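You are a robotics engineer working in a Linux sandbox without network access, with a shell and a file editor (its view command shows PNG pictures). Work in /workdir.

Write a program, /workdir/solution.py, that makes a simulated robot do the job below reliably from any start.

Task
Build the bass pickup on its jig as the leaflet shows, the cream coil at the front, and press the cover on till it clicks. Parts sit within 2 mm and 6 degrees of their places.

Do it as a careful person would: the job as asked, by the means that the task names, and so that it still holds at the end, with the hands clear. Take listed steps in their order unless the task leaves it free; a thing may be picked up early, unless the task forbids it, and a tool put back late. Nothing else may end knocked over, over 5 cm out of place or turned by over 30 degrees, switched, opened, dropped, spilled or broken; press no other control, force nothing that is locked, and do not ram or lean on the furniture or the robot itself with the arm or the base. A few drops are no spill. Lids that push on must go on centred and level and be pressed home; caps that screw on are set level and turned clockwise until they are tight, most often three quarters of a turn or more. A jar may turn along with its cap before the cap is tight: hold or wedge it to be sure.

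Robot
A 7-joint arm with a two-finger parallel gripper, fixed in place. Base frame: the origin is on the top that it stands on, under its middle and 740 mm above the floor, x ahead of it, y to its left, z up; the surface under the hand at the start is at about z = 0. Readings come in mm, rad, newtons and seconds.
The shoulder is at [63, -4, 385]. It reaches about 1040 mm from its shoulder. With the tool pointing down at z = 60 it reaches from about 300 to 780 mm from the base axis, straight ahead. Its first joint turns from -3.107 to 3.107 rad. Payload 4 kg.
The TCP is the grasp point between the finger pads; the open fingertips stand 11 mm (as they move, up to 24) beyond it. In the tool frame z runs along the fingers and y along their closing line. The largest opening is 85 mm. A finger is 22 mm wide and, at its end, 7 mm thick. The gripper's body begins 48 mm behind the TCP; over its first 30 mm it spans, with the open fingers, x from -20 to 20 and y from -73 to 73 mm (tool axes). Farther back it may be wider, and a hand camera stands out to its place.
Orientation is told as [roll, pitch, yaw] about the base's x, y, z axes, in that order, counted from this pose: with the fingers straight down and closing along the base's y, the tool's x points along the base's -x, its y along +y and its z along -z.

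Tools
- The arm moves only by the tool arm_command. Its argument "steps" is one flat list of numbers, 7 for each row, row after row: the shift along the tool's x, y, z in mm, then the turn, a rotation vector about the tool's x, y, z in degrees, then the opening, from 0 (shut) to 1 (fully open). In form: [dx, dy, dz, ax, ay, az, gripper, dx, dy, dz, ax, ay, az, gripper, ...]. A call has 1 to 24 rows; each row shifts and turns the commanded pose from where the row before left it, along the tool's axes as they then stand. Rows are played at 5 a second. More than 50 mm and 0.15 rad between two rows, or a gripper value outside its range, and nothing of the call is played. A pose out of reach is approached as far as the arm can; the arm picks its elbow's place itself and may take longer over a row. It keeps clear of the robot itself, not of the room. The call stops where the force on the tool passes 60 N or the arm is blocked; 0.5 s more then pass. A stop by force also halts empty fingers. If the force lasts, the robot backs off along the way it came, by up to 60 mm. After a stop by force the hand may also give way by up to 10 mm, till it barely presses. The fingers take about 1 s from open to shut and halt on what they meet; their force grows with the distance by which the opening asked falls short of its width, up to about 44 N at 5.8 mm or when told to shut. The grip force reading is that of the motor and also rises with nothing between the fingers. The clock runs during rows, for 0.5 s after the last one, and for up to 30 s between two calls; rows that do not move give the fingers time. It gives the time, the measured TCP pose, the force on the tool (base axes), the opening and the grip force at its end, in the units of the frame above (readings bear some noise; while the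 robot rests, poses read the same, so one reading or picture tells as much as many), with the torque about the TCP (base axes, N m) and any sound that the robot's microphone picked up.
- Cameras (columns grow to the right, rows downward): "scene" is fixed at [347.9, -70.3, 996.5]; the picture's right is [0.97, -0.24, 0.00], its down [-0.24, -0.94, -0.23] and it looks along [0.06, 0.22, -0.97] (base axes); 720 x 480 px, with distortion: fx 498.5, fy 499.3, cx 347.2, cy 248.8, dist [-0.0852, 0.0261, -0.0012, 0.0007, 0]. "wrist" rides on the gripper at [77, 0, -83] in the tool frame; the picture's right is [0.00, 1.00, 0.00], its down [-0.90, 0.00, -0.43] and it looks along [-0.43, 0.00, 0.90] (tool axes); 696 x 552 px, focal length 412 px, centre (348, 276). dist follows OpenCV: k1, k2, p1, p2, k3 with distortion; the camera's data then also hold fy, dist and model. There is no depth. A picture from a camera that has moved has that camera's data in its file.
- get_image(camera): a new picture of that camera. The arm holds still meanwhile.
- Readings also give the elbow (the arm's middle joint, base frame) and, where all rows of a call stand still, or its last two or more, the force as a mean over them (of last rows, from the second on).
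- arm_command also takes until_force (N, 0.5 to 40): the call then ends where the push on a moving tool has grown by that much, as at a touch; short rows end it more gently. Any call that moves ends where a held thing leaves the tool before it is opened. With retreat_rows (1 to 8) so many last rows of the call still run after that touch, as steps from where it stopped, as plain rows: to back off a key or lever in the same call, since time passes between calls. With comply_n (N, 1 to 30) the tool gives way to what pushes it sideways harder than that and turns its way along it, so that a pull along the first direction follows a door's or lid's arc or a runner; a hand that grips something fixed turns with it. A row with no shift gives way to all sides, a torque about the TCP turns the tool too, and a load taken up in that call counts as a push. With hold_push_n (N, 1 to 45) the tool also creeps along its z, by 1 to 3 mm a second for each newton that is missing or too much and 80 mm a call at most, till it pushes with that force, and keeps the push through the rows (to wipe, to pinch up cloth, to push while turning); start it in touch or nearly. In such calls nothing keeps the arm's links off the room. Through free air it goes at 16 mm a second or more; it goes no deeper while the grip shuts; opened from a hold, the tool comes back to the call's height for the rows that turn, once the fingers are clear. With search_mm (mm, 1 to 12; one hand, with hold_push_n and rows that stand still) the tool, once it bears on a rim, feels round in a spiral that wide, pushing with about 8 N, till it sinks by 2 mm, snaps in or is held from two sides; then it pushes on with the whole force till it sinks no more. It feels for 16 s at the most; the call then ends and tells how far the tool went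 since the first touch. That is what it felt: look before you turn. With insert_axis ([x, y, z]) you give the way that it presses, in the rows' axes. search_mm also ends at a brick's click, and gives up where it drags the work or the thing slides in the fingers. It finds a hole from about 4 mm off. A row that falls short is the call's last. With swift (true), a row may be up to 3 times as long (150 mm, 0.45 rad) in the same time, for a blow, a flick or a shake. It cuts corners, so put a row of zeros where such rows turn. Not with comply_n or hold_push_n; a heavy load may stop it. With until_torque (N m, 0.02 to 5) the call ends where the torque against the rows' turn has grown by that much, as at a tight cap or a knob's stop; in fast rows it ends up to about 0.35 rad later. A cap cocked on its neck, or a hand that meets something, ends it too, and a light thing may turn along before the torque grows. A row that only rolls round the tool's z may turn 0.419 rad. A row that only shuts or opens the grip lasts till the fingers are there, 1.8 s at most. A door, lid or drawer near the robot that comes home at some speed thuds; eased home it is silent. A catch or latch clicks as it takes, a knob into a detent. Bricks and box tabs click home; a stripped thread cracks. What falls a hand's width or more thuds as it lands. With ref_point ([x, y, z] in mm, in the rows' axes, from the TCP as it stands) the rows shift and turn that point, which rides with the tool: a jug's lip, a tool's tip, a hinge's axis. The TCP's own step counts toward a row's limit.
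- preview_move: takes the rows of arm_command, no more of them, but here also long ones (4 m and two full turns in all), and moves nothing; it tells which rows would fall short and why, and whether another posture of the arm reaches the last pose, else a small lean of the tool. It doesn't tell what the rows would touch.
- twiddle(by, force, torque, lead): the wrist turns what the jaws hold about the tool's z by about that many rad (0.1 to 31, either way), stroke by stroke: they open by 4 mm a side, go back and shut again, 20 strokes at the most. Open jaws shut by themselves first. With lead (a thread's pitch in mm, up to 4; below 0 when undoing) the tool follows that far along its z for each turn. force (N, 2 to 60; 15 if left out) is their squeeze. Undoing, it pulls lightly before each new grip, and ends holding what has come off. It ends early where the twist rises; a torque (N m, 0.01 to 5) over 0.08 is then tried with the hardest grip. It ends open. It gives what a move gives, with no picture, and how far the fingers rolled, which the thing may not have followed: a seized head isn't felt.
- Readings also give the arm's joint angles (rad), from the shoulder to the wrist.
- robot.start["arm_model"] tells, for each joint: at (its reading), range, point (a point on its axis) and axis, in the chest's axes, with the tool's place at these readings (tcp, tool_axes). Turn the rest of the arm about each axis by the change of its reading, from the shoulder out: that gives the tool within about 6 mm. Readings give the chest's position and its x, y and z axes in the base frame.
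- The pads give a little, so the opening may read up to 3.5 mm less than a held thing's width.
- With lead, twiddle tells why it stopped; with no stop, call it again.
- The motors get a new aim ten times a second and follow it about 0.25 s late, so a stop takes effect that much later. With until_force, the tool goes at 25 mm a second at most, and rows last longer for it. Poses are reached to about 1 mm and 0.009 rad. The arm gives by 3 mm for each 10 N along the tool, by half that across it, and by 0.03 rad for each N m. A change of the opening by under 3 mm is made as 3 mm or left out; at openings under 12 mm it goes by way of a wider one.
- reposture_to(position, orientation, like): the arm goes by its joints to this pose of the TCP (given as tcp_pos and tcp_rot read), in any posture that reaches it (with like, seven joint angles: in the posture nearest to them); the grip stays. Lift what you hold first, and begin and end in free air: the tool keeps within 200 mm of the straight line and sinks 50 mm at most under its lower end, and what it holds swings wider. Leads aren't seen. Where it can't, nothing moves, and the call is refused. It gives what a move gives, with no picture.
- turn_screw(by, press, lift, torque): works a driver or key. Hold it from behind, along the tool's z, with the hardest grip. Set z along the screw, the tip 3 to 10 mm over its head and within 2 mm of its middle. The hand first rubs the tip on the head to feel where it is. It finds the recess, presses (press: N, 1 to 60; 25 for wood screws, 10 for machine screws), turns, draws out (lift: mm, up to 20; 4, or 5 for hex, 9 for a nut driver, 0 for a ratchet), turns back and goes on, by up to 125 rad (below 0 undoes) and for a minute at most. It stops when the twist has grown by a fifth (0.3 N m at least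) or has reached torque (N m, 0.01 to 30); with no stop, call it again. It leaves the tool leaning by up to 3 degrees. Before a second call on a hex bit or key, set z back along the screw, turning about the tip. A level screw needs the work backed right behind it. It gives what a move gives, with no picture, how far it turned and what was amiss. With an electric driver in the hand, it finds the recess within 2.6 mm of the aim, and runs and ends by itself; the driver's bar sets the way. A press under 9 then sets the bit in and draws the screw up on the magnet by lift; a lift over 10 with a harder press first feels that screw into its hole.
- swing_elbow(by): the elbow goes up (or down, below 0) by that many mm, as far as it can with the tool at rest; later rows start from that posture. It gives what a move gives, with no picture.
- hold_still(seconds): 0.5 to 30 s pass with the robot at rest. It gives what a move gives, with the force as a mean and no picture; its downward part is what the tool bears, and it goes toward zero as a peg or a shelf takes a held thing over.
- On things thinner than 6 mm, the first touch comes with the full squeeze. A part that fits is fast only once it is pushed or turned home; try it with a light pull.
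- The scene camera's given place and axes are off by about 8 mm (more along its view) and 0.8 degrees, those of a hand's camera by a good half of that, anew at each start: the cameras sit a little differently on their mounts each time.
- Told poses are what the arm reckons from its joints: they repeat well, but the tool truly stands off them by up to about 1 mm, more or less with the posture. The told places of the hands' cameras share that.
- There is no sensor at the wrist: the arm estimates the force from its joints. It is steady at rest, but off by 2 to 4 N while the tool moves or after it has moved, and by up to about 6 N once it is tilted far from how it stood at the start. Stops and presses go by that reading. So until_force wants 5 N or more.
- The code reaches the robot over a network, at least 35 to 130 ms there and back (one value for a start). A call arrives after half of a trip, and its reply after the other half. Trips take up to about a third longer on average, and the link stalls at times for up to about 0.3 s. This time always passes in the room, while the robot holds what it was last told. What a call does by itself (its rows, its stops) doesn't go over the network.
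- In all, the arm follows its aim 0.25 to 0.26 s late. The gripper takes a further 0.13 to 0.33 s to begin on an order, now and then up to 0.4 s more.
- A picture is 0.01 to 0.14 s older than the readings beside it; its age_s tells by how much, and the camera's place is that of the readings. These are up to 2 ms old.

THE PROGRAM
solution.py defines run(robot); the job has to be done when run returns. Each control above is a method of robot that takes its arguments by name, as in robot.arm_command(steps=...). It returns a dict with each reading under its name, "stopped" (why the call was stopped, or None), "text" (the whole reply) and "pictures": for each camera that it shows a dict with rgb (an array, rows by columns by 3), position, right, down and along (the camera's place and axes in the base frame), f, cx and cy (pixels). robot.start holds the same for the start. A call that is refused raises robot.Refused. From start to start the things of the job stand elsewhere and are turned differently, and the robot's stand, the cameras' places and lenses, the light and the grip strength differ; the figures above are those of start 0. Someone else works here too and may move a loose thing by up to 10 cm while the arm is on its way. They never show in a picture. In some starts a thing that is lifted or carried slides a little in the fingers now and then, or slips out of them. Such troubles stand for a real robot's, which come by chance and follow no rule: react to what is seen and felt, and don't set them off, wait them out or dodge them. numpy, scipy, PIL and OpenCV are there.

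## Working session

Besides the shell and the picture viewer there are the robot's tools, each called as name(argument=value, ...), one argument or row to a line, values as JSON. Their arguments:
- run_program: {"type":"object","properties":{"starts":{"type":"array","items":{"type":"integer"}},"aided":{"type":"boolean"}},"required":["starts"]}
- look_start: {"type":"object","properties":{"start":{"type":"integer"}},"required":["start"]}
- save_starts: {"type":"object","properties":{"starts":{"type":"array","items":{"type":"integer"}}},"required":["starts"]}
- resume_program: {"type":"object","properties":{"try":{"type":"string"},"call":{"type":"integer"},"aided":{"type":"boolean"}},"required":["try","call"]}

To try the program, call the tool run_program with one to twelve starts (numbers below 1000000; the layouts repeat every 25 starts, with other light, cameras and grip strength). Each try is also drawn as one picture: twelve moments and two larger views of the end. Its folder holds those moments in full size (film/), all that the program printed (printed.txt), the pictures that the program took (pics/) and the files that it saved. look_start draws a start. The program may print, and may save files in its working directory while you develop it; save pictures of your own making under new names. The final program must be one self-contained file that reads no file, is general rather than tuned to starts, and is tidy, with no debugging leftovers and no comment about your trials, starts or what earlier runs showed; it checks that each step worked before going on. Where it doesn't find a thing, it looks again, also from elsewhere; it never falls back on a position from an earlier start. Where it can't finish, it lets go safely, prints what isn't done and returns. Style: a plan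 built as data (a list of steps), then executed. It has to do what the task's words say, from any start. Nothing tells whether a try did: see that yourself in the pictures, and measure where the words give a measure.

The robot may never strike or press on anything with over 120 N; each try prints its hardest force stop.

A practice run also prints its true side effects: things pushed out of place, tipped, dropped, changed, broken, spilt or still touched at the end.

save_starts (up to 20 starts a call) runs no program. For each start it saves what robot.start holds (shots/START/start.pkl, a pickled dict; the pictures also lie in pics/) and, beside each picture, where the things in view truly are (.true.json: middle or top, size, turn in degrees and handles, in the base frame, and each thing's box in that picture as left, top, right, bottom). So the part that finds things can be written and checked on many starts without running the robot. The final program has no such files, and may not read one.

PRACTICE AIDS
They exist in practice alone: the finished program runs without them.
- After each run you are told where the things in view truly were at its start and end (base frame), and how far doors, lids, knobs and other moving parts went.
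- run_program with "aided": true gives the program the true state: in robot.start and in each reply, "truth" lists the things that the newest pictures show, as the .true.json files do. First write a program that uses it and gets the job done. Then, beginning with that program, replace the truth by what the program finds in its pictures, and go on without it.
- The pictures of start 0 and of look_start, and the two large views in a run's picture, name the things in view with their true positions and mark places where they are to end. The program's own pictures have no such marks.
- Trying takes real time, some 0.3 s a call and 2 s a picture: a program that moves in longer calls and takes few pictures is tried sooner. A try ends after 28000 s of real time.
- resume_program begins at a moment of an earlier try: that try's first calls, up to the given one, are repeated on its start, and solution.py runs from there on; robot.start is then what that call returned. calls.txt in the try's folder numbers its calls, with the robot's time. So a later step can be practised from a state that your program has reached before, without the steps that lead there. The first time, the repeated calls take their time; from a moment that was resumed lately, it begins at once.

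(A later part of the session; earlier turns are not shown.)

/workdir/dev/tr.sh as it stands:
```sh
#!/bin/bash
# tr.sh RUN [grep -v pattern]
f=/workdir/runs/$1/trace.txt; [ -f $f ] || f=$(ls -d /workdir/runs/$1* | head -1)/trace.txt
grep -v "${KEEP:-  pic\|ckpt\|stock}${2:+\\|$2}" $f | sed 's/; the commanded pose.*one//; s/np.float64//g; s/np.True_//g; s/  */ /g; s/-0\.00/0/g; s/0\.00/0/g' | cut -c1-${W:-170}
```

```bash
cd /workdir && cat dev/vis1.py dev/fit.py dev/find.py
```

```text
# ---------------------------------------------------------------- searching pictures

LEVEL = 3.0


class Chart:
    """A level grid of cells about a frame, on which a set of pictures is laid out."""

    def __init__(self, views, frame, half_x, half_y, cell):
        self.frame, self.cell = frame, cell
        x, y = np.meshgrid(np.arange(-half_x, half_x, cell), np.arange(-half_y, half_y, cell))
        self.ground = frame(np.dstack([x, y, 0 * x]))
        self.size = x.shape
        self.padded = [cv2.getOptimalDFTSize(n + int(90 / cell)) for n in self.size]
        self.views = views
        self.spectra = {}

    def blend(self, z, layer_of):
        """The mean, over the pictures as they would lie at height z, of a layer made from each; steep views count most."""
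        total, weights = 0.0, np.full(self.size, 1e-3, np.float32)
        points = (self.ground + (0, 0, z)).astype(np.float32)
        for view in self.views:
            uv = view.project(points).astype(np.float32)
            seen = cv2.erode(cv2.remap(view.clear, uv, None, cv2.INTER_NEAREST), None) > 0
            if seen.any():
                weight = seen * np.clip(unit(view.camera.pos - points)[..., 2] - 0.35, 0, 1) ** 2
                total = total + weight * layer_of(view, sample(view.image, uv), seen)
                weights += weight
        return total / weights

    @staticmethod
    def edge_layer(view, image, seen):
        """Edges as complex numbers of twice their direction, near 1 in size where they are clear."""
        gx, gy = cv2.Sobel(image, -1, 1, 0), cv2.Sobel(image, -1, 0, 1)
        xx, yy, xy = (np.einsum("ijk,ijk->ij", a, b) for a, b in ((gx, gx), (gy, gy), (gx, gy)))
        return (yy - xx - 2j * xy) / (xx + yy + 12 * np.median((xx + yy)[seen]) + 1)

    def spectrum(self, level):
        if level not in self.spectra:
            field = np.zeros(self.size) + self.blend(level * LEVEL, self.edge_layer)
            self.spectra[level] = fft.fft2(field.astype(np.complex64), self.padded)
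        return self.spectra[level]

    def search(self, shape, heights=(0.0,), yaws=45, keep=1, apart=10.0):
        """Scores and level poses, with the foot at one of the heights, at which the shape's top edges are best seen."""
        edges = shape.edges[shape.edges[:, 8] > 0.5]
        levels = np.round(edges[:, 2] / LEVEL).astype(int)
        best, best_yaw, best_z = np.zeros((3,) + self.size)
        for yaw in np.arange(yaws) * math.pi / yaws:
            place = (edges[:, 0] + 1j * edges[:, 1]) * np.exp(1j * yaw) / self.cell
            cells = np.round([place.imag, place.real]).astype(int)
            doubled = ((edges[:, 3] + 1j * edges[:, 4]) * np.exp(1j * yaw)) ** 2 / len(edges)
            patterns = {}
            for level in set(levels):
                pattern = np.zeros(self.padded, np.complex64)
                np.add.at(pattern, tuple(cells[:, levels == level]), doubled[levels == level])
                patterns[level] = fft.fft2(pattern).conj()
            for z in heights:
                product = sum(self.spectrum(level + round(z / LEVEL)) * pattern for level, pattern in patterns.items())
                score = fft.ifft2(product).real[:self.size[0], :self.size[1]]
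                better = score > best
                best[better], best_yaw[better], best_z[better] = score[better], yaw, z
        peaks = np.argwhere((best == ndimage.maximum_filter(best, int(2 * apart / self.cell) | 1)) & (best > 0.05))
        return [(best[cell], flat(*self.ground[cell][:2], best_z[cell], self.frame.yaw + best_yaw[cell]))
                for cell in sorted(map(tuple, peaks), key=lambda cell: -best[cell])[:keep]]


def in_sight(view, points, things):
    seen = view.shows(points)
    for thing in things:
        into = thing.pose.inv()
        if np.linalg.norm(into(points[0])) < 220:
            seen &= ~hidden_by(thing.shape.boxes, into(points), into(view.camera.pos))
    return seen


def match(view, shape, pose, others, reach):
    """Compares the edges of a shape with a picture.

    Gives, for each edge point in sight, how its place in the picture changes with the shape's pose (6 columns)
    and with the camera's (6 more), how far off it is in pixels, and how clear the edge is.
    """
    eye = pose.inv()(view.camera.pos)
    local, tangents = shape.seen_from(eye)
    points = pose(local)
    seen = ~hidden_by(shape.boxes, local, eye) & in_sight(view, points, others) if len(local) else np.zeros(0, bool)
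    if not seen.any():
        return np.zeros((0, 12)), np.zeros(0), np.zeros(0)
    normal, miss, clarity = view.edges_near(points[seen], tangents[seen] @ pose.rot.T, reach)
    ahead = view.camera.inv()(points[seen])
    gain = np.c_[normal, -np.sum(normal * ahead[:, :2], 1) / ahead[:, 2]] * view.focal[0] / ahead[:, 2:]
    own = gain @ view.camera.rot.T @ pose.rot
    return np.c_[own, np.cross(local[seen], own), -gain, -np.cross(ahead, gain)], miss, clarity


def solve(matches, reach, slack, strayed):
    """The step that best explains the matches, with outliers played down, and how well they then agree (0 to 1)."""
    slopes, miss, clarity = map(np.concatenate, zip(*matches))
    slopes, stiffness = slopes[:, :len(slack)], 1 / np.square(slack)
    step = np.zeros(len(slack))
    for scale in np.geomspace(reach, 0.3 * reach, 5):
        weight = clarity / (1 + ((miss - slopes @ step) / scale) ** 2) ** 2 / scale ** 2 / 4
        step = np.linalg.solve(slopes.T * weight @ slopes + np.diag(stiffness),
                               slopes.T @ (weight * miss) - stiffness * strayed)
    return step, np.sum(clarity * np.exp(-((miss - slopes @ step) / 0.9) ** 2)) / (len(miss) + 5)


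def stepped(pose, step):
    return pose @ Pose(step[:3], turn(step[3:6]))


ON_TABLE = np.array([20, 20, 0.6, 0.002, 0.002, 0.3])
AS_BEFORE = np.array([20, 20, 0.15, 0.002, 0.002, 0.3])
LEVEL_REST = np.array([20, 20, 2.0, 0.002, 0.002, 0.3])
ANYHOW = np.array([20, 20, 10, 0.3, 0.3, 0.3])


def fit(shape, pose, views, slack=ON_TABLE, others=(), reaches=(7, 4, 2.5, 1.5)):
    """Moves a pose till the shape's edges lie on those in the pictures; slack limits each of its six freedoms."""
    strayed, score = np.zeros(6), 0.0
    for reach in reaches:
        step, score = solve([match(view, shape, pose, others, reach) for view in views], reach, slack, strayed)
        pose, strayed = stepped(pose, step), strayed + step
    return pose, score


def best_fit(shape, guesses, *args, doubt=0.0):
    """The best of the fits from several guesses; doubt marks each down for every mm that it lies off the first guess."""
    ends = corners_of(shape.boxes[:1])[0]

    def merit(result):
        return result[1] - doubt * np.linalg.norm(result[0](ends) - guesses[0](ends), axis=1).mean()
    return max((fit(shape, guess, *args) for guess in guesses), key=merit)


def along(pose):
    """Guesses along a shape's length, since one end edge is easily taken for another."""
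    return [pose @ flat(shift, 0) for shift in (0, 2.5, -2.5, 5, -5, 8, -8)]


def calibrate(jig, mount, views):
    """Finds the jig's pose together with the way the wrist camera sits on its mount."""
    slack = np.array([30, 30, 1.0, 0.002, 0.002, 0.2, 8, 8, 8, 0.012, 0.012, 0.012])
    strayed = np.zeros(12)
    for reach in (20, 14, 9, 6, 4, 2.5, 1.5, 1.5):
        step, score = solve([match(view, JIG, jig, (), reach) for view in views], reach, slack, strayed)
        jig, mount, strayed = stepped(jig, step), stepped(mount, step[6:]), strayed + step
        for view in views:
            view.camera = view.tool @ mount
    return jig, mount, score


# ---------------------------------------------------------------- telling things apart

class Kind:
    """One way a thing may lie: its shape, its tint against the table's, and the heights at which to seek it."""

    def __init__(self, name, shape, tint, count=1, heights=(0,), least=0.5, part=None):
        self.name, self.shape, self.tint, self.count, self.heights, self.least = name, shape, tint, count, heights, least
        self.part = part or name


class Thing:
    def __init__(self, kind, pose, score=1.0):
        self.kind, self.shape, self.pose, self.score = kind, kind.shape, pose, score
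        self.failed_grasps = []


WOOD, MAPLE, STEEL, BRASS = (0.25, 0.37, 0.25), (0.16, 0.29, 0.55), (0.06, 0.08, np.nan), (0.24, 0.68, np.nan)
ANY_REST = (0, 9, 12, 15)
KINDS = {kind.name: kind for kind in (
    Kind("base plate", PLATE, BRASS, least=0.35),
    Kind("cover", COVER, STEEL),
    Kind("slotted block", SLOTTED_BLOCK, WOOD, least=0.4),
    Kind("pole block", POLE_BLOCK, WOOD, least=0.4),
    Kind("plate block", PLATE_BLOCK, WOOD, least=0.35),
    Kind("tray", TRAY, (0.87, 0.09, -0.2), least=0.2),
    Kind("cream coil", COIL, (0.10, 0.22, 0.5), heights=ANY_REST, least=0.35),
    Kind("black coil", COIL, (0.07, 0.05, -0.65), heights=ANY_REST, least=0.35),
    Kind("bar", BAR, (0.04, 0.02, -0.45), heights=ANY_REST, least=0.4),
    Kind("spacer", SPACER, MAPLE, count=2, heights=ANY_REST),
    Kind("pole piece", POLE, STEEL, count=8, heights=ANY_REST, least=0.38),
    Kind("lying pole piece", LYING_POLE, (0.06, 0.08, 0.6), count=8, heights=ANY_REST, least=0.4, part="pole piece"),
    Kind("flat spacer", FLAT_SPACER, MAPLE, count=2, heights=ANY_REST, least=0.6, part="spacer"))}


def tint_of(rgb):
    """Colour as the logarithms of red over green, green over blue, and brightness."""
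    logs = np.log(rgb + 6)
    return np.stack([logs[..., 0] - logs[..., 1], logs[..., 1] - logs[..., 2], logs.mean(-1)], -1)


def table_tint(view, hue):
    """The table's tint in this picture: the hue is the camera's own, the brightness changes with the exposure."""
    tints = tint_of(view.image[::6, ::6][view.clear[::6, ::6] > 0])
    off = np.linalg.norm(tints[:, :2] - hue, axis=1)
    return np.r_[hue, np.median(tints[off <= max(0.035, np.quantile(off, 0.03)), 2])]


def top_points(shape):
    """Points spread over the top faces of a shape."""
    shares = np.array([(x, y, 1) for x in np.linspace(0.1, 0.9, 7) for y in (0.25, 0.5, 0.75)])
    return np.vstack([low + shares * (high - low) for low, high in shape.boxes])


def nearest_views(views, pose, count=4):
    showing = [view for view in views if view.shows(pose.pos[None])[0]]
    return sorted(showing, key=lambda view: np.linalg.norm(view.camera.pos - pose.pos))[:count]


def tint_fits(thing, views, hue, others, leeway=1.0):
    points = thing.pose(top_points(thing.shape))
    tints = [tint_of(sample(view.image, view.project(points[seen])[None]))[0] - table_tint(view, hue)
             for view in views for seen in [in_sight(view, points, others)] if seen.any()]
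    return bool(tints) and np.nansum(((np.median(np.vstack(tints), 0) - thing.kind.tint) / (0.1, 0.15, 0.5)) ** 2) < leeway ** 2


def overlaps(thing, other):
    points = other.pose.inv()(thing.pose(top_points(thing.shape) * (1, 1, 0.7)))
    return inside(other.shape.boxes, points, 1.5).mean() > 0.2


def is_borne(thing, others):
    """Whether the table or another thing lies right under it."""
    under = thing.pose(top_points(thing.shape) * (1, 1, 0)) - 1.5 * UP
    return under[:, 2].min() < 1.5 or any(inside(other.shape.boxes, other.pose.inv()(under), 1.0).any() for other in others)


def seek_plate(kind, chart, hue, others):
    """The plate may lean on something: fits it to the brass-coloured patch from a range of tilts."""
    def brass(view, image, seen):
        return tint_of(image)[..., 1] - hue[1] > 0.5
    patches = ndimage.label(ndimage.gaussian_filter(chart.blend(10.0, brass) + np.zeros(chart.size), 2) > 0.4)[0]
    sizes = np.bincount(patches.ravel())[1:] * chart.cell ** 2
    for label in np.flatnonzero((sizes > 2000) & (sizes < 12000)):
        points = chart.ground[patches == label + 1, :2]
        x, y = np.linalg.eigh(np.cov(points.T))[1][:, 1]
        middle = flat(*points.mean(0), 0, math.atan2(y, x))
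        views = nearest_views(chart.views, middle)
        tilts = [(0, 0), (14, 0), (-14, 0), (0, 22), (0, -22)] + [(12 * s, 16 * t) for s, t in QUARTERS]
        guesses = [middle @ Pose((0, 0, 12 if any(tilt) else 4), turn(np.radians([tilt[1], tilt[0], 0]))) for tilt in tilts]
        if views:
            pose, score = best_fit(PLATE, guesses, views, ANYHOW, others, (14, 10, 7, 5, 4, 2.5, 1.5))
            shifted = [pose @ flat(dx, dy) for dx, dy in ((0, 0), (7, 0), (-7, 0), (15, 0), (-15, 0), (0, 4), (0, -4))]
            yield Thing(kind, *best_fit(PLATE, shifted, views, ANYHOW, others))


def seek_level(kind, chart, others, plausible, heights=None, slack=LEVEL_REST):
    for score, guess in chart.search(kind.shape, heights or kind.heights, 1 if kind.shape is POLE else 45, 120, 6.0):
        if score > 0.6 * kind.least and plausible(Thing(kind, guess)):
            views = nearest_views(chart.views, guess)
            pose, agreement = fit(kind.shape, guess, views, slack, others, (4, 2.5, 1.5))
            if agreement > 0.7 * kind.least and kind.shape in (BAR, SPACER, FLAT_SPACER):
                pose, agreement = best_fit(kind.shape, along(pose), views, slack, others, (2.5, 1.5))
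            yield Thing(kind, pose, (score + agreement) / 2)


def find_things(chart, hue, known, wanted):
    """The things that a chart's pictures show besides the known ones, at places that are wanted."""
    things = list(known)

    def plausible(thing):
        return wanted(thing.pose.pos) and not any(overlaps(thing, other) for other in things) \
            and tint_fits(thing, nearest_views(chart.views, thing.pose), hue, things)

    def missing(kind):
        return sum(thing.kind.part == kind.part for thing in things) < kind.count

    def merit(thing):
        return thing.score - thing.kind.least - 0.25 * (thing.shape is not PLATE and not is_borne(thing, things))

    for part in dict.fromkeys(kind.part for kind in KINDS.values()):
        seen = [thing for kind in KINDS.values() if kind.part == part and missing(kind)
                for thing in (seek_plate(kind, chart, hue, things) if kind.shape is PLATE
                              else seek_level(kind, chart, things, plausible))]
        for thing in sorted(seen, key=merit, reverse=True):
            if missing(thing.kind) and merit(thing) > 0 and plausible(thing):
                things.append(thing)
    return things[len(known):]


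IN_HAND = np.array([[2.0, 0.25, 1.2], [0.004, 0.05, 0.004]])


def find_in_hand(thing, view, width):
    """Where a picture shows the held thing, in the tool's frame, and how well; the pads leave it three freedoms."""
    fingers = Thing(Kind("fingers", Shape([np.zeros((0, 9))], finger_boxes(width - 1.2)), None), view.tool)
    slack = np.sqrt(np.square(IN_HAND) @ np.square(thing.pose.rot)).ravel()
    guesses = [view.tool @ thing.pose.shifted((guess.pos - thing.pose.pos) * (1, 0, 1)) for guess in along(thing.pose)]
    pose, score = best_fit(thing.shape, guesses, [view.unmasked()], slack, [fingers], doubt=0.018)
    return view.tool.inv() @ pose, score


def find_again(thing, view, hue, others):
    """The thing as a close picture shows it at or near the place where it was, or None."""
    def plausible(seen):
        return np.linalg.norm(seen.pose.pos - thing.pose.pos) < 12 and tint_fits(seen, [view], hue, others)

    if thing.shape is PLATE or thing.pose.tilt > 0.03:
        seen = [Thing(thing.kind, *fit(thing.shape, thing.pose, [view], AS_BEFORE, others))]
    else:
        chart = Chart([view], flat(*thing.pose.pos[:2]), 66, 66, 0.8)
        seen = list(seek_level(thing.kind, chart, others, plausible, (thing.pose.pos[2],), AS_BEFORE))
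    trace('again', thing.kind.name, [(round(s.score, 2), pp(s.pose), plausible(s)) for s in sorted(seen, key=lambda s: -s.score)[:2]])  #dbg
    return max((one for one in seen if one.score > thing.kind.least and plausible(one)), key=lambda one: one.score, default=None)
```

```bash
cd /workdir && cat dev/arm.py dev/bench.py dev/grasp.py dev/lib.py
```

```text
# ---------------------------------------------------------------- moving the arm

class Setback(Exception):
    """A move or a check went wrong; the step starts over, after a look round the place if one is given."""

    def __init__(self, reason, place=None):
        super().__init__(reason)
        self.place = place


def rows_along(curve, step=42.0):
    """Cuts a curve of poses, given for 0 to 1, into rows that the arm accepts."""
    count = 1
    while True:
        poses = [curve(k / count) for k in range(count + 1)]
        moves = [a.inv() @ b for a, b in zip(poses, poses[1:])]
        excess = max(max(np.linalg.norm(move.pos) / step, np.linalg.norm(rotvec(move.rot)) / 0.14) for move in moves)
        if excess <= 1.0001:
            return poses[1:]
        count = math.ceil(count * excess)


def line(start, goal, step=42.0):
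    change = np.r_[goal.pos - start.pos, rotvec(goal.rot @ start.rot.T)]
    return rows_along(lambda share: start.nudged(change * share), step)


def through(poses, step):
    return [pose for start, goal in zip(poses, poses[1:]) for pose in line(start, goal, step)]


def sweep(start, goal, last_joint, bow):
    """A path that never winds the wrist past its end: straight for bow 0, round the first joint for bow 1."""
    first, last = polar(start), polar(goal)
    first[5] = last_joint - math.pi + wrap(first[5] - last_joint + math.pi)
    last[0] = first[0] + wrap(last[0] - first[0])

    def curve(share):
        values = first + (last - first) * share
        pos = bow * from_polar(*values).pos + (1 - bow) * (start.pos + (goal.pos - start.pos) * share)
        return from_polar(*polar(Pose(pos, DOWN))[:3], *values[3:])
    return rows_along(curve)


class Arm:
    def __init__(self, robot):
        self.robot = robot
        self.opening = FULL_OPENING
        self.clicked = False
        self.read(robot.start)
        self.aim = self.pose
        self.mount = self.pose.inv() @ camera_of(robot.start["pictures"]["wrist"])

    def read(self, reply):
        self.reply = reply
        self.pose = Pose(reply["tcp_pos"], Rotation.from_euler("xyz", reply["tcp_rot"]).as_matrix() @ DOWN)
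        self.width = reply["gripper_width"]
        self.force = np.array(reply["force"])
        self.joints = np.array(reply["joint angles"])
        self.clicked |= any(sound in str(reply.get("heard")) for sound in ("snap", "click"))

    def play(self, path, **options):
        """Sends a path as rows, and tells whether the arm got to its end. A number in it sets the opening."""
        for first in range(0, len(path), 24):
            steps = []
            for item in path[first:first + 24]:
                pose, self.opening = (item, self.opening) if isinstance(item, Pose) else (self.aim, min(item, FULL_OPENING))
                move = self.aim.inv() @ pose
                steps += [*move.pos, *np.degrees(rotvec(move.rot)), self.opening / FULL_OPENING]
                self.aim = pose
            self.read(self.robot.arm_command(steps=[float(value) for value in steps], **options))
            if self.reply["stopped"] or np.linalg.norm(self.pose.pos - self.aim.pos) > 25:
                turned = np.abs(np.reshape(steps, (-1, 7))[:, 3:6]).max() > 0.5
                self.aim = Pose(self.pose.pos, self.pose.rot if turned else self.aim.rot)
                self.opening = self.width if self.opening else 0.0
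                return False
        return True

    def move(self, path):
        if not self.play(path):
            raise Setback("the arm was stopped on its way")

    def glide(self, path):
        """Moves through free air, and draws the aim toward where the arm has come to rest."""
        self.move(path + path[-1:])
        self.aim = self.aim.nudged(np.r_[0.7 * (self.pose.pos - self.aim.pos), 0.5 * rotvec(self.pose.rot @ self.aim.rot.T)])

    def feel(self, path, force):
        """Follows a straight path till the tool touches something."""
        start, way = self.aim, unit(path[-1].pos - self.aim.pos)
        if not self.play(path, until_force=force):
            self.aim = start.shifted(way * ((self.pose.pos - start.pos) @ way))

    def relaxed(self):
        """The aim at which the tool stays where it is and presses on nothing."""
        return Pose(self.pose.pos, self.aim.rot)

    def raise_elbow(self):
        """Brings the elbow back up where it has drifted sideways."""
        upright = posture(self.pose)
        sag = 0 if upright is None else SHOULDER_HEIGHT + UPPER_ARM * math.cos(upright[1]) - self.reply["elbow"][2]
        if sag > 25:
            self.read(self.robot.swing_elbow(by=float(sag)))
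            self.aim = self.pose

    def look(self):
        reply = self.robot.get_image(camera="wrist")
        LOG.append(dict(cam='wrist', jpg=None, pic={k: v for k, v in reply['pictures']['wrist'].items()}, reply={k: v for k, v in self.reply.items() if k != 'pictures'}, truth=reply.get('truth'), mount=(self.mount.pos, self.mount.rot)))  #dbg
        trace('  pic', len(LOG) - 1, 't', self.reply['time'])  #dbg
        return View(reply["pictures"]["wrist"], self.pose, self.mount, self.width)


# ---------------------------------------------------------------- the bench

LEAFLET_TOP, LEAFLET_SLOPE, LEAFLET_HALF, LEAFLET_DEPTH = 270.0, rad(55), 210.0, 90.0
STATION_LEFT, STATION_RIGHT, NEIGHBOUR_LEAFLET = -300.0, 400.0, 172.0
OVER_ALL = 305.0
GAZE = np.array([-math.sin(rad(18)), 0.0, math.cos(rad(18))])


class Bench:
    """What is known of the room: the jig (its y points away from its front), the leaflet behind it, the other things."""

    def __init__(self):
        self.jig = None
        self.leaflet = None
        self.leaflet_half = np.inf
        self.hue = None
        self.loose = []
        self.built = []

    @property
    def things(self):
        return self.built + self.loose

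    def besides(self, thing):
        return [other for other in self.things if other is not thing]

    def on_station(self, points, margin=0.0):
        """Which points lie in the free room of this station: before the sloping leaflets and short of the bench's end."""
        points = np.atleast_2d(points)
        u, v, z = self.jig.inv()(points).T
        slope = np.where(z < LEAFLET_TOP, np.maximum(z, 0) / math.tan(LEAFLET_SLOPE), np.inf) - margin
        aside, behind, _ = self.leaflet.inv()(points).T
        return (behind < slope + LEAFLET_DEPTH * (np.abs(aside) > self.leaflet_half + margin)) & (u < STATION_RIGHT - margin) \
            & ((u > STATION_LEFT + margin) | (v < NEIGHBOUR_LEAFLET + slope))

    def centre_leaflet(self, views):
        """Finds the leaflet's ends, as the stretch along its foot where the pictures show paper rather than table."""
        aside, up = np.mgrid[-500:500:5.0, 15:60:10.0]
        points = self.leaflet(np.dstack([aside, up / math.tan(LEAFLET_SLOPE), up])).reshape(-1, 3)
        paper = sum(view.shows(points) * np.sign(tint_of(sample(view.image, view.project(points)[None]))[0, :, 2]
                                                 - table_tint(view, self.hue)[2] - 0.25) for view in views)
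        stretch = ndimage.uniform_filter1d(np.sign(paper).reshape(aside.shape).mean(1), round(2 * LEAFLET_HALF / 5))
        self.leaflet, self.leaflet_half = self.leaflet @ flat(aside[np.argmax(stretch), 0], 0), LEAFLET_HALF + 10

    def hits(self, points, margin, ignored=None):
        """The things that come within a margin of the points."""
        low = points[points[:, 2] < 70]
        return [thing for thing in self.besides(ignored)
                if len(low) and np.abs(low - thing.pose.pos).max(1).min() < 110
                and inside(thing.shape.boxes, thing.pose.inv()(low), margin).any()]

    def passes(self, tool, opening, floor):
        """Whether the arm reaches the pose with its hand above a floor and clear of the room."""
        if posture(tool) is None:
            return False
        hand = tool(hand_skin(round(opening)))
        points = np.vstack([hand, tool(corners_of(finger_boxes(opening)[[0, 4]]).reshape(-1, 3))])
        if self.leaflet is None:
            return points[:, 2].min() > LEAFLET_TOP and not inside(STAND_BOXES, points, 8).any()
        return hand[:, 2].min() > floor and self.on_station(points, 4).all() and not inside(STAND_BOXES, points, 6).any()

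    def allows(self, tool, opening, floor=10.0):
        """The same for a pose to work at, where the last joint must also be well short of its end."""
        return abs(polar(tool)[5] + math.pi) < 2.3 and self.passes(tool, opening, floor)

    def viewpoint(self, target, distance, twist=-math.pi, lean=0.0):
        """A tool pose from which the wrist camera sees the target, as near as can be to this twist and outward lean."""
        options = [(abs(more_lean) + 0.25 * abs(more_twist) + 0.1 * farther, more_lean, more_twist, farther)
                   for more_lean in range(-48, 61, 12) for more_twist in range(-120, 121, 30) for farther in (0, 40, 90)]
        for _, more_lean, more_twist, farther in sorted(options):
            rot = from_polar(azimuth(target), 1, 0, 0, -lean - rad(more_lean), twist + rad(more_twist)).rot
            tool = Pose(target - rot @ (CAMERA.pos + GAZE * (distance + farther)), rot)
            if tool.pos[2] > 85 and np.linalg.norm(tool.pos[:2] - AXIS) > 200 and self.allows(tool, FULL_OPENING, 70):
                return tool
        return None

    def route(self, start, goal, last_joint, opening, height):
        """Rows from one pose to another: up, across with the TCP at a height or over it, and down."""
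        for level in (height, height + 50, height + 120, max(height, OVER_ALL)):
            first, last = (pose.raised(max(0.0, level - pose.pos[2])) for pose in (start, goal))
            for bow in (0.0, 0.5, 1.0):
                rows = sweep(first, last, last_joint, bow)
                if all(self.passes(pose, opening, 56) for pose in rows):
                    return line(start, first) + rows + line(last, goal)
        return None


# ---------------------------------------------------------------- choosing a grasp

Grip = namedtuple("Grip", "tip width cost yaw pitches skews final rights",
                  defaults=(0, (0, 8, -8, 16, -16, 24, -24, 32, -32, 40, -40, 48, -48), (0,), True, None))
Grip.__doc__ = """A way to hold a thing, in the thing's frame.

tip: the middle of the fingertips. yaw: the closing line's turn from y. pitches: how far the hand may lean about that
line. skews: how far it may come turned, to let the closing fingers swing the thing round. final: firm enough to fit
the thing with. rights: the kind and frame that the thing gets when it is stood up. Angles are in degrees.
"""
Grasp = namedtuple("Grasp", "tool held kind width opening direct")
SKEWS = (0, 14, -14, 26, -26, 38, -38)


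def across(width, tip, offsets, cost=0.0, **more):
    return [Grip((x, 0, tip), width, cost + 0.12 * abs(x), **more) for x in offsets]


ALONG = (0, 8, -8, 16, -16, 24, -24)
GRIPS = {
    "base plate": across(54.7, -3.0, ALONG) + across(54.7, -0.7, ALONG, 1) + across(50, 3.4, ALONG, 9, final=False)
    + [Grip((39.5 * s, 0, 8), 25.9, 8, skews=SKEWS[:3], final=False) for s in SIDES]
    + [Grip((39.5 * s, ROW * t, 8), 2.6, 10, yaw, final=False) for s, t in QUARTERS for yaw in range(40, 141, 10)],
    "bar": across(10, 4.8, ALONG, skews=SKEWS) + across(10, 6.8, ALONG, 6),
    "spacer": across(4.9, 5.8, ALONG, skews=SKEWS) + across(4.9, 7.2, ALONG, 6),
    "flat spacer": [Grip((0, 1.2 * s, 0.3), 80.8, 0, 90, (58 * s, 52 * s), final=False,
                         rights=("spacer", Pose((0, -4.95 * s, 2.45), turn([-s * math.pi / 2, 0, 0]))))
                    for s in SIDES] + [grip for tip, cost in ((0.9, 20), (2.5, 26))
                                       for grip in across(9.9, tip, ALONG, cost, skews=SKEWS, final=False)],
    "cream coil": across(22.6, 2.5, ALONG, skews=SKEWS) + across(22.6, 7.0, ALONG, 3),
    "black coil": across(22.6, 7.7, ALONG) + across(22.6, 2.0, ALONG, skews=SKEWS, final=False),
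    "pole piece": [Grip((0, 0, tip), 9.5, cost, yaw) for tip, cost in ((13.5, 0), (17, 4), (19.5, 10)) for yaw in range(0, 180, 10)],
    "lying pole piece": [Grip((6.0 * s, 0, 0.6), 9.5, 0, pitches=(55 * s, 45 * s, 35 * s), final=False,
                              rights=("pole piece", Pose((-11.5 * s, 0, 4.75), turn([0, s * math.pi / 2, 0]))))
                         for s in SIDES] + across(9.5, 1.0, (0, 6, -6), 20, skews=SKEWS, final=False),
    "cover": across(54.6, 7.0, ALONG, skews=SKEWS[:5]) + across(54.6, 16.0, ALONG, 5)
    + [Grip((44.6 * s, 0, 10), 4.2, 10, 90, skews=SKEWS[:5], final=False) for s in SIDES],
}


def tool_on(grip, pitch, flip):
    """The tool's pose in the thing's frame; when the hand leans, the lower corner of its fingertips keeps the height."""
    rot = turn_z(rad(grip.yaw)) @ turn([0, rad(pitch), 0]) @ turn_z(flip) @ DOWN
    corner = min(7.0, abs(pitch) / 4)
    anchor = (-math.copysign(corner, rot[2, 0]), 0, tip_reach(grip.width))
    return Pose(grip.tip - rot @ anchor + UP * (11 - corner) * math.sin(rad(abs(pitch))), rot)


def backed_off(tool, distance):
    return tool @ Pose((0, 0, -distance))


def lifted(tool):
    """The two poses by which a grasped thing leaves its place: straight up, then back along the fingers."""
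    return [tool.raised(28), backed_off(tool.raised(28), 30)]


def grasp_options(thing):
    """All grasps of a thing that its grips allow, the most promising first, each with the room to keep round it."""
    options = []
    for grip in GRIPS.get(thing.kind.name, ()):
        for pitch, skew, flip in itertools.product(grip.pitches, grip.skews, (0, math.pi)):
            tool = thing.pose @ flat(*grip.tip[:2], 0, rad(skew)) @ flat(-grip.tip[0], -grip.tip[1]) @ tool_on(grip, pitch, flip)
            direct = grip.final and not skew and abs(pitch) <= 16
            cost = grip.cost + 12 * (not direct) + 0.2 * abs(skew) + abs(polar(tool)[5] + math.pi) \
                + (0 if grip.rights else 0.2 * abs(pitch) + 4 * tool.tilt)
            name, frame = grip.rights or (thing.kind.name, flat(0, 0, 0, rad(grip.yaw) * (thing.shape is POLE)))
            held = tool_on(grip, pitch, flip).inv() @ frame
            if grip.rights and held.inv()(hand_skin(round(grip.width)))[:, 2].min() < 10:
                continue
            span = grip.width / math.cos(rad(skew)) + 22 * abs(math.tan(rad(skew)))
            for gap, margin, more_cost in ((6.0, 4.0, 0), (3.5, 2.0, 2), (2.0, 0.7, 7)):
                opening = max(12.5, round(span + 2 * gap))
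                if opening <= FULL_OPENING:
                    options.append((cost + more_cost, margin, skew, Grasp(tool, held, KINDS[name], grip.width, opening, direct)))
    return sorted(options, key=lambda option: option[0])


def choose_grasp(bench, thing, handy_only=False):
    """The best free grasp and no blockers; or else None and the parts that stand in the way of a good one.

    A handy grasp is one with which the thing can be fitted or stood up.
    """
    blockers = []
    for _, margin, skew, grasp in grasp_options(thing):
        if handy_only and not grasp.direct and grasp.kind is thing.kind:
            continue
        tool = grasp.tool
        fingers = tool(finger_skin(grasp.width, grasp.opening))
        if fingers[:, 2].min() < bench.jig.pos[2] - 1.6 or any(
                np.linalg.norm(move.pos) < 6 and np.linalg.norm(rotvec(move.rot)) < 0.12
                for move in (tool.inv() @ failed for failed in thing.failed_grasps)):
            continue
        if not all(bench.allows(pose, grasp.opening) for pose in [tool, backed_off(tool, 55)] + lifted(tool)):
            continue
        hit = bench.hits(fingers, margin, thing) + bench.hits(tool(hand_skin(round(grasp.opening))), 8, thing)
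        if skew:
            hit += bench.hits((tool @ grasp.held)(skin_of(thing.shape.boxes, 4.0)) + UP, 0.5, thing)
        if not hit:
            return (grasp, []) if grasp.direct or not blockers else (None, blockers)
        if grasp.direct and not blockers and all(other.kind.name in GRIPS and other in bench.loose for other in hit):
            blockers = hit
    return None, blockers


def burdens(bench, thing):
    """The parts that lie on a thing or stand in it."""
    def rests_on(other):
        points = thing.pose.inv()(other.pose(skin_of(other.shape.boxes, 3.0)))
        above = points[points[:, 2] > thing.shape.boxes[0, 1, 2] + 1] * (1, 1, 0) + (0, 0, 0.5)
        return inside(thing.shape.boxes, above).any()
    return [other for other in bench.loose if other is not thing and other.kind.name in GRIPS and rests_on(other)]


def free_place(bench, kind, held, width, near):
    """A level pose on the table, with room round it and in easy reach, and the tool pose that sets the thing down there."""
    spots = [bench.jig((u, v, 0)) for u in range(-200, 301, 20) for v in range(-200, 161, 20)]
    outline = skin_of(kind.shape.boxes, 6.0) * (1, 1, 0.1)
    opening = min(FULL_OPENING, round(width + 12))
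    fingers = finger_skin(width, opening)
    over = max(0.0, -held.inv()(fingers)[:, 2].min())
    for room in (34, 22, 12):
        for spot in sorted(spots, key=lambda spot: np.linalg.norm(spot - near)):
            if not 400 < np.linalg.norm(spot[:2] - AXIS) < 620:
                continue
            for yaw in (0, 180, 30, -30, 150, -150, 60, -60, 120, -120, 90, -90):
                pose = flat(*spot, azimuth(spot) + rad(yaw))
                tool = (pose @ held.inv()).raised(over)
                if not bench.on_station(pose(outline), 50).all() or bench.hits(pose(outline), room):
                    continue
                if abs(polar(tool)[5] + math.pi) < 1.9 and all(bench.allows(one, opening) for one in [tool] + lifted(tool)) \
                        and not bench.hits(tool(np.vstack([fingers, hand_skin(opening)])), 6) \
                        and choose_grasp(bench, Thing(kind, pose), True)[0]:
                    return pose, tool
    return None, None
import pickle,sys,time,json,glob,os
MODS=open('/workdir/dev/ORDER').read().split()
exec(compile(''.join(open(f'/workdir/dev/{n}.py').read() for n in MODS),'/workdir/tmp/all.py','exec'))
open('/workdir/tmp/all.py','w').write(''.join(open(f'/workdir/dev/{n}.py').read() for n in MODS))
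np.set_printoptions(precision=2,suppress=True,linewidth=170)
def trace(*a): print(*a)
def overlay(view,items,zoom=2,pad=25,gamma=1,full=False):
    pts=[];
    for sh,pose in items:
        p,t=sh.seen_from(pose.inv()(view.camera.pos)); p=pose(p); pts.append(view.project(p[view.shows(p)]))
    uv=np.vstack(pts) if pts else np.zeros((0,2))
    if full or not len(uv): lo=np.array([0,0]); hi=np.array([696,552])
    else: lo=np.maximum(uv.min(0)-pad,0).astype(int); hi=(uv.max(0)+pad).astype(int)
    im=cv2.resize(view.rgb[lo[1]:hi[1],lo[0]:hi[0],::-1],None,fx=zoom,fy=zoom,interpolation=cv2.INTER_CUBIC)
    im=(255*(im/255.)**gamma).astype(np.uint8)
    for u in (uv-lo+.5)*zoom-.5: cv2.circle(im,tuple(np.round(u*16).astype(int)),14 if zoom>1.5 else 8,(255,0,255),-1,cv2.LINE_AA,4)
    return im
def sheet(ims,cols,out='/workdir/tmp/a.png'):
    h=max(i.shape[0] for i in ims);w=max(i.shape[1] for i in ims)
    ims=[cv2.copyMakeBorder(i,0,h-i.shape[0],0,w-i.shape[1],0) for i in ims]
    while len(ims)%cols: ims.append(np.zeros_like(ims[0]))
    cv2.imwrite(out,np.vstack([np.hstack(ims[i:i+cols]) for i in range(0,len(ims),cols)]))
def pp(p): return '(%.2f %.2f %.2f | %.2f %.2f %.2f)'%(*p.pos,*np.degrees(Rotation.from_matrix(p.rot).as_euler('xyz')))
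def tool_of(r): return Pose(r["tcp_pos"], Rotation.from_euler("xyz", r["tcp_rot"]).as_matrix() @ DOWN)
def views(run):
    run=f'/workdir/runs/{run}' if os.path.isdir(f'/workdir/runs/{run}') else glob.glob(f'/workdir/runs/{run}*')[0]
    L=pickle.load(open(run+'/log.pkl','rb')); m=Pose(*L[-1]['mount'])
    old=np.linalg.norm(m.pos)<50
    V=[View(l['pic'],tool_of(l['reply']),CAMERA@m if old else m,l['reply']['gripper_width']) for l in L]
    if old:
        g=pickle.load(open(sorted(glob.glob(run+'/state_*.pkl'))[0],'rb'))['jig']
        jig,m,sc=calibrate(Pose(*g),CAMERA@m,[v for v in V[:19] if v.shows(g[0][None])[0]])
        for v in V: v.camera=v.tool@m
        L[0]['jig']=jig; L[0]['score']=sc
    else: L[0]['jig']=Pose(*pickle.load(open(sorted(glob.glob(run+'/state_*.pkl'))[0],'rb'))['jig'])
    L[0]['run']=run; L[0]['mount']=m
    return V,L
def state(L,n=None):
    f=sorted(glob.glob(L[0]['run']+'/state_*.pkl'),key=lambda p:int(p.split('_')[-1][:-4]))
    return pickle.load(open(f[0] if n is None else L[0]['run']+f'/state_{n}.pkl','rb'))
def crop(view,pos,half=60,zoom=3,gamma=1,items=()):
    c=view.project(np.array(pos,float)); lo=np.clip(c-half,0,[696-2*half,552-2*half]).astype(int); hi=lo+2*half
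    im=cv2.resize(view.rgb[lo[1]:hi[1],lo[0]:hi[0],::-1],None,fx=zoom,fy=zoom,interpolation=cv2.INTER_CUBIC)
    im=(255*(im/255.)**gamma).astype(np.uint8)
    for sh,pose in items:
        p,t=sh.seen_from(pose.inv()(view.camera.pos))
        for u in (view.project(pose(p))-lo+.5)*zoom-.5: cv2.circle(im,tuple(np.round(u*16).astype(int)),12,(255,0,255),-1,cv2.LINE_AA,4)
    return im
def truth(l,*names): return [(t['name'],t['centre'],t.get('turn'),t.get('size')) for t in l['truth'] or [] if any(n in t['name'] for n in names)]
def P6(x,y,z,a,b,c): return Pose((x,y,z),Rotation.from_euler('xyz',[a,b,c],degrees=True).as_matrix())
def offline(L,n=None):
    """a Builder without robot, from checkpoint n"""
    s=state(L,n); b=Builder.__new__(Builder); b.bench=Bench(); P=lambda p: None if p is None else Pose(*p)
    T=lambda ts:[Thing(KINDS.get(n) or Kind("jig",JIG,WOOD),P(p)) for n,p in ts]
    b.bench.jig,b.bench.leaflet,b.bench.hue=P(s['jig']),P(s['leaflet']),s['hue']; b.bench.leaflet_half=220
    b.bench.loose,b.bench.built=T(s['loose']),T(s['built'])
    d=L[0]['jig']@b.bench.built[0].pose.inv()
    for t in b.bench.things: t.pose=d@t.pose
    b.bench.jig=flat(*L[0]['jig'].pos,L[0]['jig'].yaw)
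    return b,PLAN[s['step']],s
def events(L,word):
    pic=ck=None
    for line in open(L[0]['run']+'/trace.txt'):
        if line.startswith('  pic'): pic=int(line.split()[1])
        if line.startswith('  ckpt'): ck=int(line.split()[1])
        if line.startswith(word): yield pic,ck,line.strip()
```

```bash
cd /workdir && W=130 dev/tr.sh 021_start9 'again\|shut\|base (' | head -130
```

```text
jig (320 229.65 -0.27 | 0.02 -0.03 -0.02) 0.8363839355900554 mount (-2.89 -0.19 4.32 | 0.34 0.32 -0.13) leaflet (24.92 200.29 0.17
leaflet (24.92 200.29 0.17 | -0.02 0.03 1.25)
take base plate tool (374.97 98.46 19.14 | 0.57 0.02 179.71) held (-16.00 0 19.17 | 180 0 180) 54.7 67 True
 held (0.43 0.22 -0.27 | -0.29 -0.43 0.33) 0.68
 base [ 0.29 -0.06 -0.35] (0.29 -0.07 -0.36 | 0 0.04 0.04) 0.81
 peck (0, 0) [0.2 0.2 0.91] [ 0.3 -1.9 1. ]
 base [ 0. -0.1 -0.26] (0 -0.11 -0.27 | 0.02 0 0.01) 0.88
 seated (0.43 0.26 0.62 | -0.22 0.02 -0.17) 0.83 [0.51 0.4 0.74]
DONE base plate onto the jig's pins 97.8 call 52
take bar tool (316.19 50.61 27.72 | 0 0.01 -172.62) held (0 0 28.79 | 180 0 0) 10 22 True
 held (0.19 -0.09 0.09 | 0.01 -0.26 -0.06) 0.76
 base [ 0.25 0.19 -0.34] (0.20 0.27 -0.30 | 0 -0.01 -0.09) 0.64
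 tucked [0.46 0.61 0. ] [ 0. -2.4 9. ]
 base [ 0.13 0.18 -0.17] (0.50 0.35 -0.01 | 0 0.01 -0.02) 0.77
 seated (0.66 0.03 -0.48 | 0.10 -0.14 0.07) 0.90 [0.66 0.08 0.59]
DONE ceramic bar into the middle channel 126.1 call 65
take spacer tool (133.78 289.59 38.11 | 0 0.03 -178.68) held (0 0 29.69 | 180 0 0) 4.9 12.5 True
 held (-0.21 -0.01 0.05 | 0 0.07 0.05) 0.71
 base [ 0.55 -0.16 -0.23] (0.61 0.19 -0.21 | -0.02 0 0.03) 0.56
 tucked [-1.48 -0.54 0.15] [ 0.1 -3.5 10.5]
 base [ 0.27 0.09 -0.17] (-0.14 -0.20 0.09 | -0.02 0 0.02) 0.81
 seated (-0.59 -0.05 -0.04 | 0.01 0.11 -0.06) 0.92 [0.6 0.1 0.12]
DONE spacer into the front channel 155.0 call 78
take spacer tool (131.94 357.83 38.01 | 0 0.03 -178.74) held (0 0 29.69 | 180 0 0) 4.9 12.5 True
 held (0.14 -0.02 0.11 | 0 -0.13 0.03) 0.76
 base [ 0.39 -0.01 -0.1 ] (-0.24 -0.37 0.08 | 0.01 -0.01 0.13) 0.68
 tucked [-0.67 1.42 -0.19] [0.4 0.3 9.5]
 base [ 0.22 -0.32 -0.03] (-0.20 -0.20 0.18 | -0.02 0.01 0.07) 0.76
 seated (-0.55 0.03 -0.45 | -0.19 0.11 -0.07) 0.89 [0.55 0.08 0.54]
DONE spacer into the back channel 184.0 call 91
blocked by pole piece
take pole piece tool (460.09 335.47 37.48 | 0 0 -140) held (0 0 37.49 | 180 0 0) 9.5 16 True
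 held (-0.38 -0.02 -0.25 | 0.01 0.32 0) 0.82
aside (540.04 329.57 -0.27 | 0 0 34.47)
 down [ 0.01 -0.08 0.21] [-1. 0.1 1.9]
take cream coil tool (450.05 337.62 25.83 | 0 -0.03 167.60) held (0 0 26.25 | 180 0 180) 22.6 35 True
 held (-0.19 0.01 0.16 | 0 -0.13 -0.08) 0.82
 base [ 0.37 0.03 -0.29] (0.13 0.07 -0.28 | 0 -0.01 0.23) 0.43
 peck (0, 0) [-0.37 0.35 0.79] [-0.5 -2.4 4.8]
 base [ 0.02 0.25 -0.28] (-0.22 0.27 -0.11 | -0.01 0.01 0.08) 0.71
 seated (0.38 0.18 0.31 | 0.07 -0.08 -0.10) 0.95 [0.4 0.24 0.37]
DONE cream coil onto the front posts 230.0 call 114
take black coil tool (364.42 346.79 31.52 | 0 0.04 -75.00) held (0 0 31.45 | 180 0 0) 22.6 35 True
 held (-0.20 0.02 -0.32 | 0.01 0.01 0.06) 0.80
 base [ 0.46 0.01 -0.21] (0.03 0.08 -0.21 | 0 -0.01 0.14) 0.52
 peck (0, 0) [0.72 0.36 4.23] [ 1.3 -1.5 2.9]
 base [ 0.05 0.07 -0.33] (0.05 0.08 -0.28 | -0.01 0.01 0.06) 0.68
 seated (0.19 0.43 0.28 | 0.03 0.09 0.05) 0.92 [0.2 0.46 0.34]
DONE black coil onto the back posts 254.5 call 127
take pole piece tool (438.31 231.64 37.43 | 0.01 0 -150) held (0 0 37.49 | 180 0 0) 9.5 22 True
 held (-0.05 0 0.13 | 0 0.19 0) 0.81
 base [ 0.29 0.07 -0.05] (0.34 -0.13 0.02 | 0 -0.01 0.06) 0.88
 peck (0, 0) [ 0.21 -0.44 10.75] [ 1. -0.7 1.8]
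 base [ 0.18 0.03 -0.2 ] (0.61 -0.70 0.03 | 0 0.01 0.22) 0.91
 seated (-0.06 0.02 -0.06 | 0 -0.02 0) 0.55 [0.06 0.02 0.06]
DONE pole piece into hole 1 of the cream coil 278.5 call 140
take pole piece tool (302.21 365.35 36.89 | -0.01 0 -120) held (0 0 37.49 | 180 0 0) 9.5 22 True
 held (-0.26 0 0.32 | 0 0.35 0) 0.82
 base [-0.01 0.06 -0.11] (0.20 -0.48 -0.07 | 0 0 0.16) 0.88
 peck (0, 0) [ 0.83 0.22 10.27] [ 1.5 -2.7 0.3]
 base [-0.13 -0.1 -0.31] (0.26 -0.61 -0.13 | 0 0.01 0.14) 0.90
 seated (-0.08 0.01 -0.04 | 0 -0.02 0) 0.62 [0.08 0.01 0.05]
DONE pole piece into hole 2 of the cream coil 301.9 call 153
take pole piece tool (215.42 327.19 36.99 | 0.01 0 -120) held (0 0 37.49 | 180 0 0) 9.5 22 True
 held (0.02 -0.03 0.04 | 0.02 -0.13 0) 0.80
 base [ 0.37 -0.05 -0.19] (0.49 -0.34 -0.17 | 0.02 0.01 0.04) 0.87
 peck (0, 0) [-0.44 0.55 10.79] [ 2.2 -1. 2.5]
 base [ 0.21 0.16 -0.29] (0.37 -0.05 -0.18 | 0 0.03 0.53) 0.89
 seated (-0.01 0 0.19 | 0 0 0) 0.72 [0.01 0. 0.19]
DONE pole piece into hole 3 of the cream coil 324.6 call 166
take pole piece tool (284.24 397.05 36.89 | 0 0 -120) held (0 0 37.49 | 180 0 0) 9.5 22 True
 ! 172 336.0 stopped in row 5: the held thing left the tool [] {}
SETBACK the arm was stopped on its way
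LOST pole piece [284.6 396.9 80.5]
take pole piece tool (284.72 396.84 37.17 | 0.01 -0.01 -120) held (0 0 37.49 | 180 0 0) 9.5 22 True
 held (0.39 0.01 -0.02 | -0.05 -0.04 0) 0.80
 base [-0.08 0.04 -0.32] (-0.06 0.28 -0.34 | 0.01 0.01 0.21) 0.74
 peck (0, 0) [ 0.09 -0.14 10.86] [ 2.3 -2.2 2.2]
 base [ 0.06 -0.13 -0.18] (0.05 -0.53 -0.04 | 0 0.01 0.26) 0.88
 seated (0.03 0.01 0.10 | 0 0.01 0) 0.69 [0.03 0.01 0.1 ]
DONE pole piece into hole 4 of the cream coil 371.4 call 195
take pole piece tool (138.05 263.52 37.15 | 0 -0.01 -90) held (0 0 37.49 | 180 0 0) 9.5 16 True
 held (-0.50 -0.01 -0.39 | 0.01 -0.22 0) 0.79
 base [0.21 0.17 0.04] (0.51 0.24 0.10 | 0 0.01 0.20) 0.78
 peck (0, 0) [-0.18 0.07 10.06] [ 2. -1.1 1. ]
 base [ 0.16 -0.11 -0.1 ] (0.43 -0.06 -0.05 | -0.01 0.01 0.35) 0.87
 seated (-0.09 0.03 0.47 | -0.01 -0.02 0) 0.61 [0.09 0.03 0.48]
DONE pole piece into hole 1 of the black coil 394.2 call 208
take pole piece tool (152.14 324.38 46.02 | 0 0 -110) held (0 0 37.49 | 180 0 0) 9.5 22 True
 held (0.18 -0.01 0.02 | -0.01 0.01 0) 0.76
 base [ 0.06 0.02 -0.01] (0.24 0.16 -0.01 | -0.01 0 0.33) 0.80
 peck (0, 0) [ 0.18 0.45 10.43] [ 2. -2. 0.7]
 base [ 0.02 -0.02 -0.11] (0.46 0.15 -0.04 | -0.01 0.03 0.32) 0.86
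 seated (-0.08 0.01 0.44 | 0 -0.02 0) 0.70 [0.08 0.01 0.44]
DONE pole piece into hole 2 of the black coil 417.6 call 221
take pole piece tool (466.35 385.74 37.70 | 0 0 -140) held (0 0 37.49 | 180 0 0) 9.5 22 True
 held (-0.69 0.01 -0.64 | 0 0.19 0) 0.78
 base [0.1 0.11 0.16] (0.32 0.39 0.14 | 0 0 0.23) 0.74
 peck (0, 0) [-0.14 0.52 9.89] [ 1.6 -0.9 0.4]
 base [-0.06 0.05 -0.17] (-0.02 0.24 -0.14 | -0.01 0.01 0.22) 0.83
 seated (-0.07 0 0.41 | 0 -0.02 0) 0.72 [0.07 0. 0.41]
DONE pole piece into hole 3 of the black coil 441.8 call 234
take pole piece tool (540.09 329.95 37.21 | 0 0 -150) held (0 0 37.49 | 180 0 0) 9.5 22 True
 held (-0.08 0.02 -0.11 | -0.03 0.22 0) 0.80
 base [ 0.16 -0.09 0.06] (0.07 0.20 0.05 | -0.01 -0.02 0.14) 0.63
 peck (0, 0) [0.34 0.23 9.71] [ 1.8 -1.5 2.5]
 base [ 0.05 0.27 -0.12] (0.18 0.32 -0.10 | 0 0.01 0.08) 0.78
 seated (0.01 0 -0.04 | 0 0 0) 0.74 [0.01 0. 0.04]
DONE pole piece into hole 4 of the black coil 466.0 call 247
take cover tool (527.53 241.07 26.74 | -0.01 0.03 179.59) held (0 0 26.89 | 180 0 0) 54.6 59 True
 held (-0.06 -0.01 0.15 | 0.03 0.09 0.01) 0.85
 base [ 0.05 -0.11 -0.06] (-0.21 0.12 -0.05 | 0 0.01 0.28) 0.64
 peck (0, 0) [ 0.44 -0.08 1.93] [ 0.4 -3. 2.5]
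 push [0.54 0.02 1.73] [ 0.2 -3.1 6.4]
 push [0.64 0.02 1.63] [-0.6 -3.7 11.5]
 push [0.74 0.12 1.63] [-0.9 -4.3 16.5]
 push [0.74 0.22 1.43] [-1.8 -5. 21.5]
 heard 262 snap
 push [0.44 0.12 0.53] [-1.8 -4.9 24.4]
DONE cover on till it clicks 494.6 call 263
```

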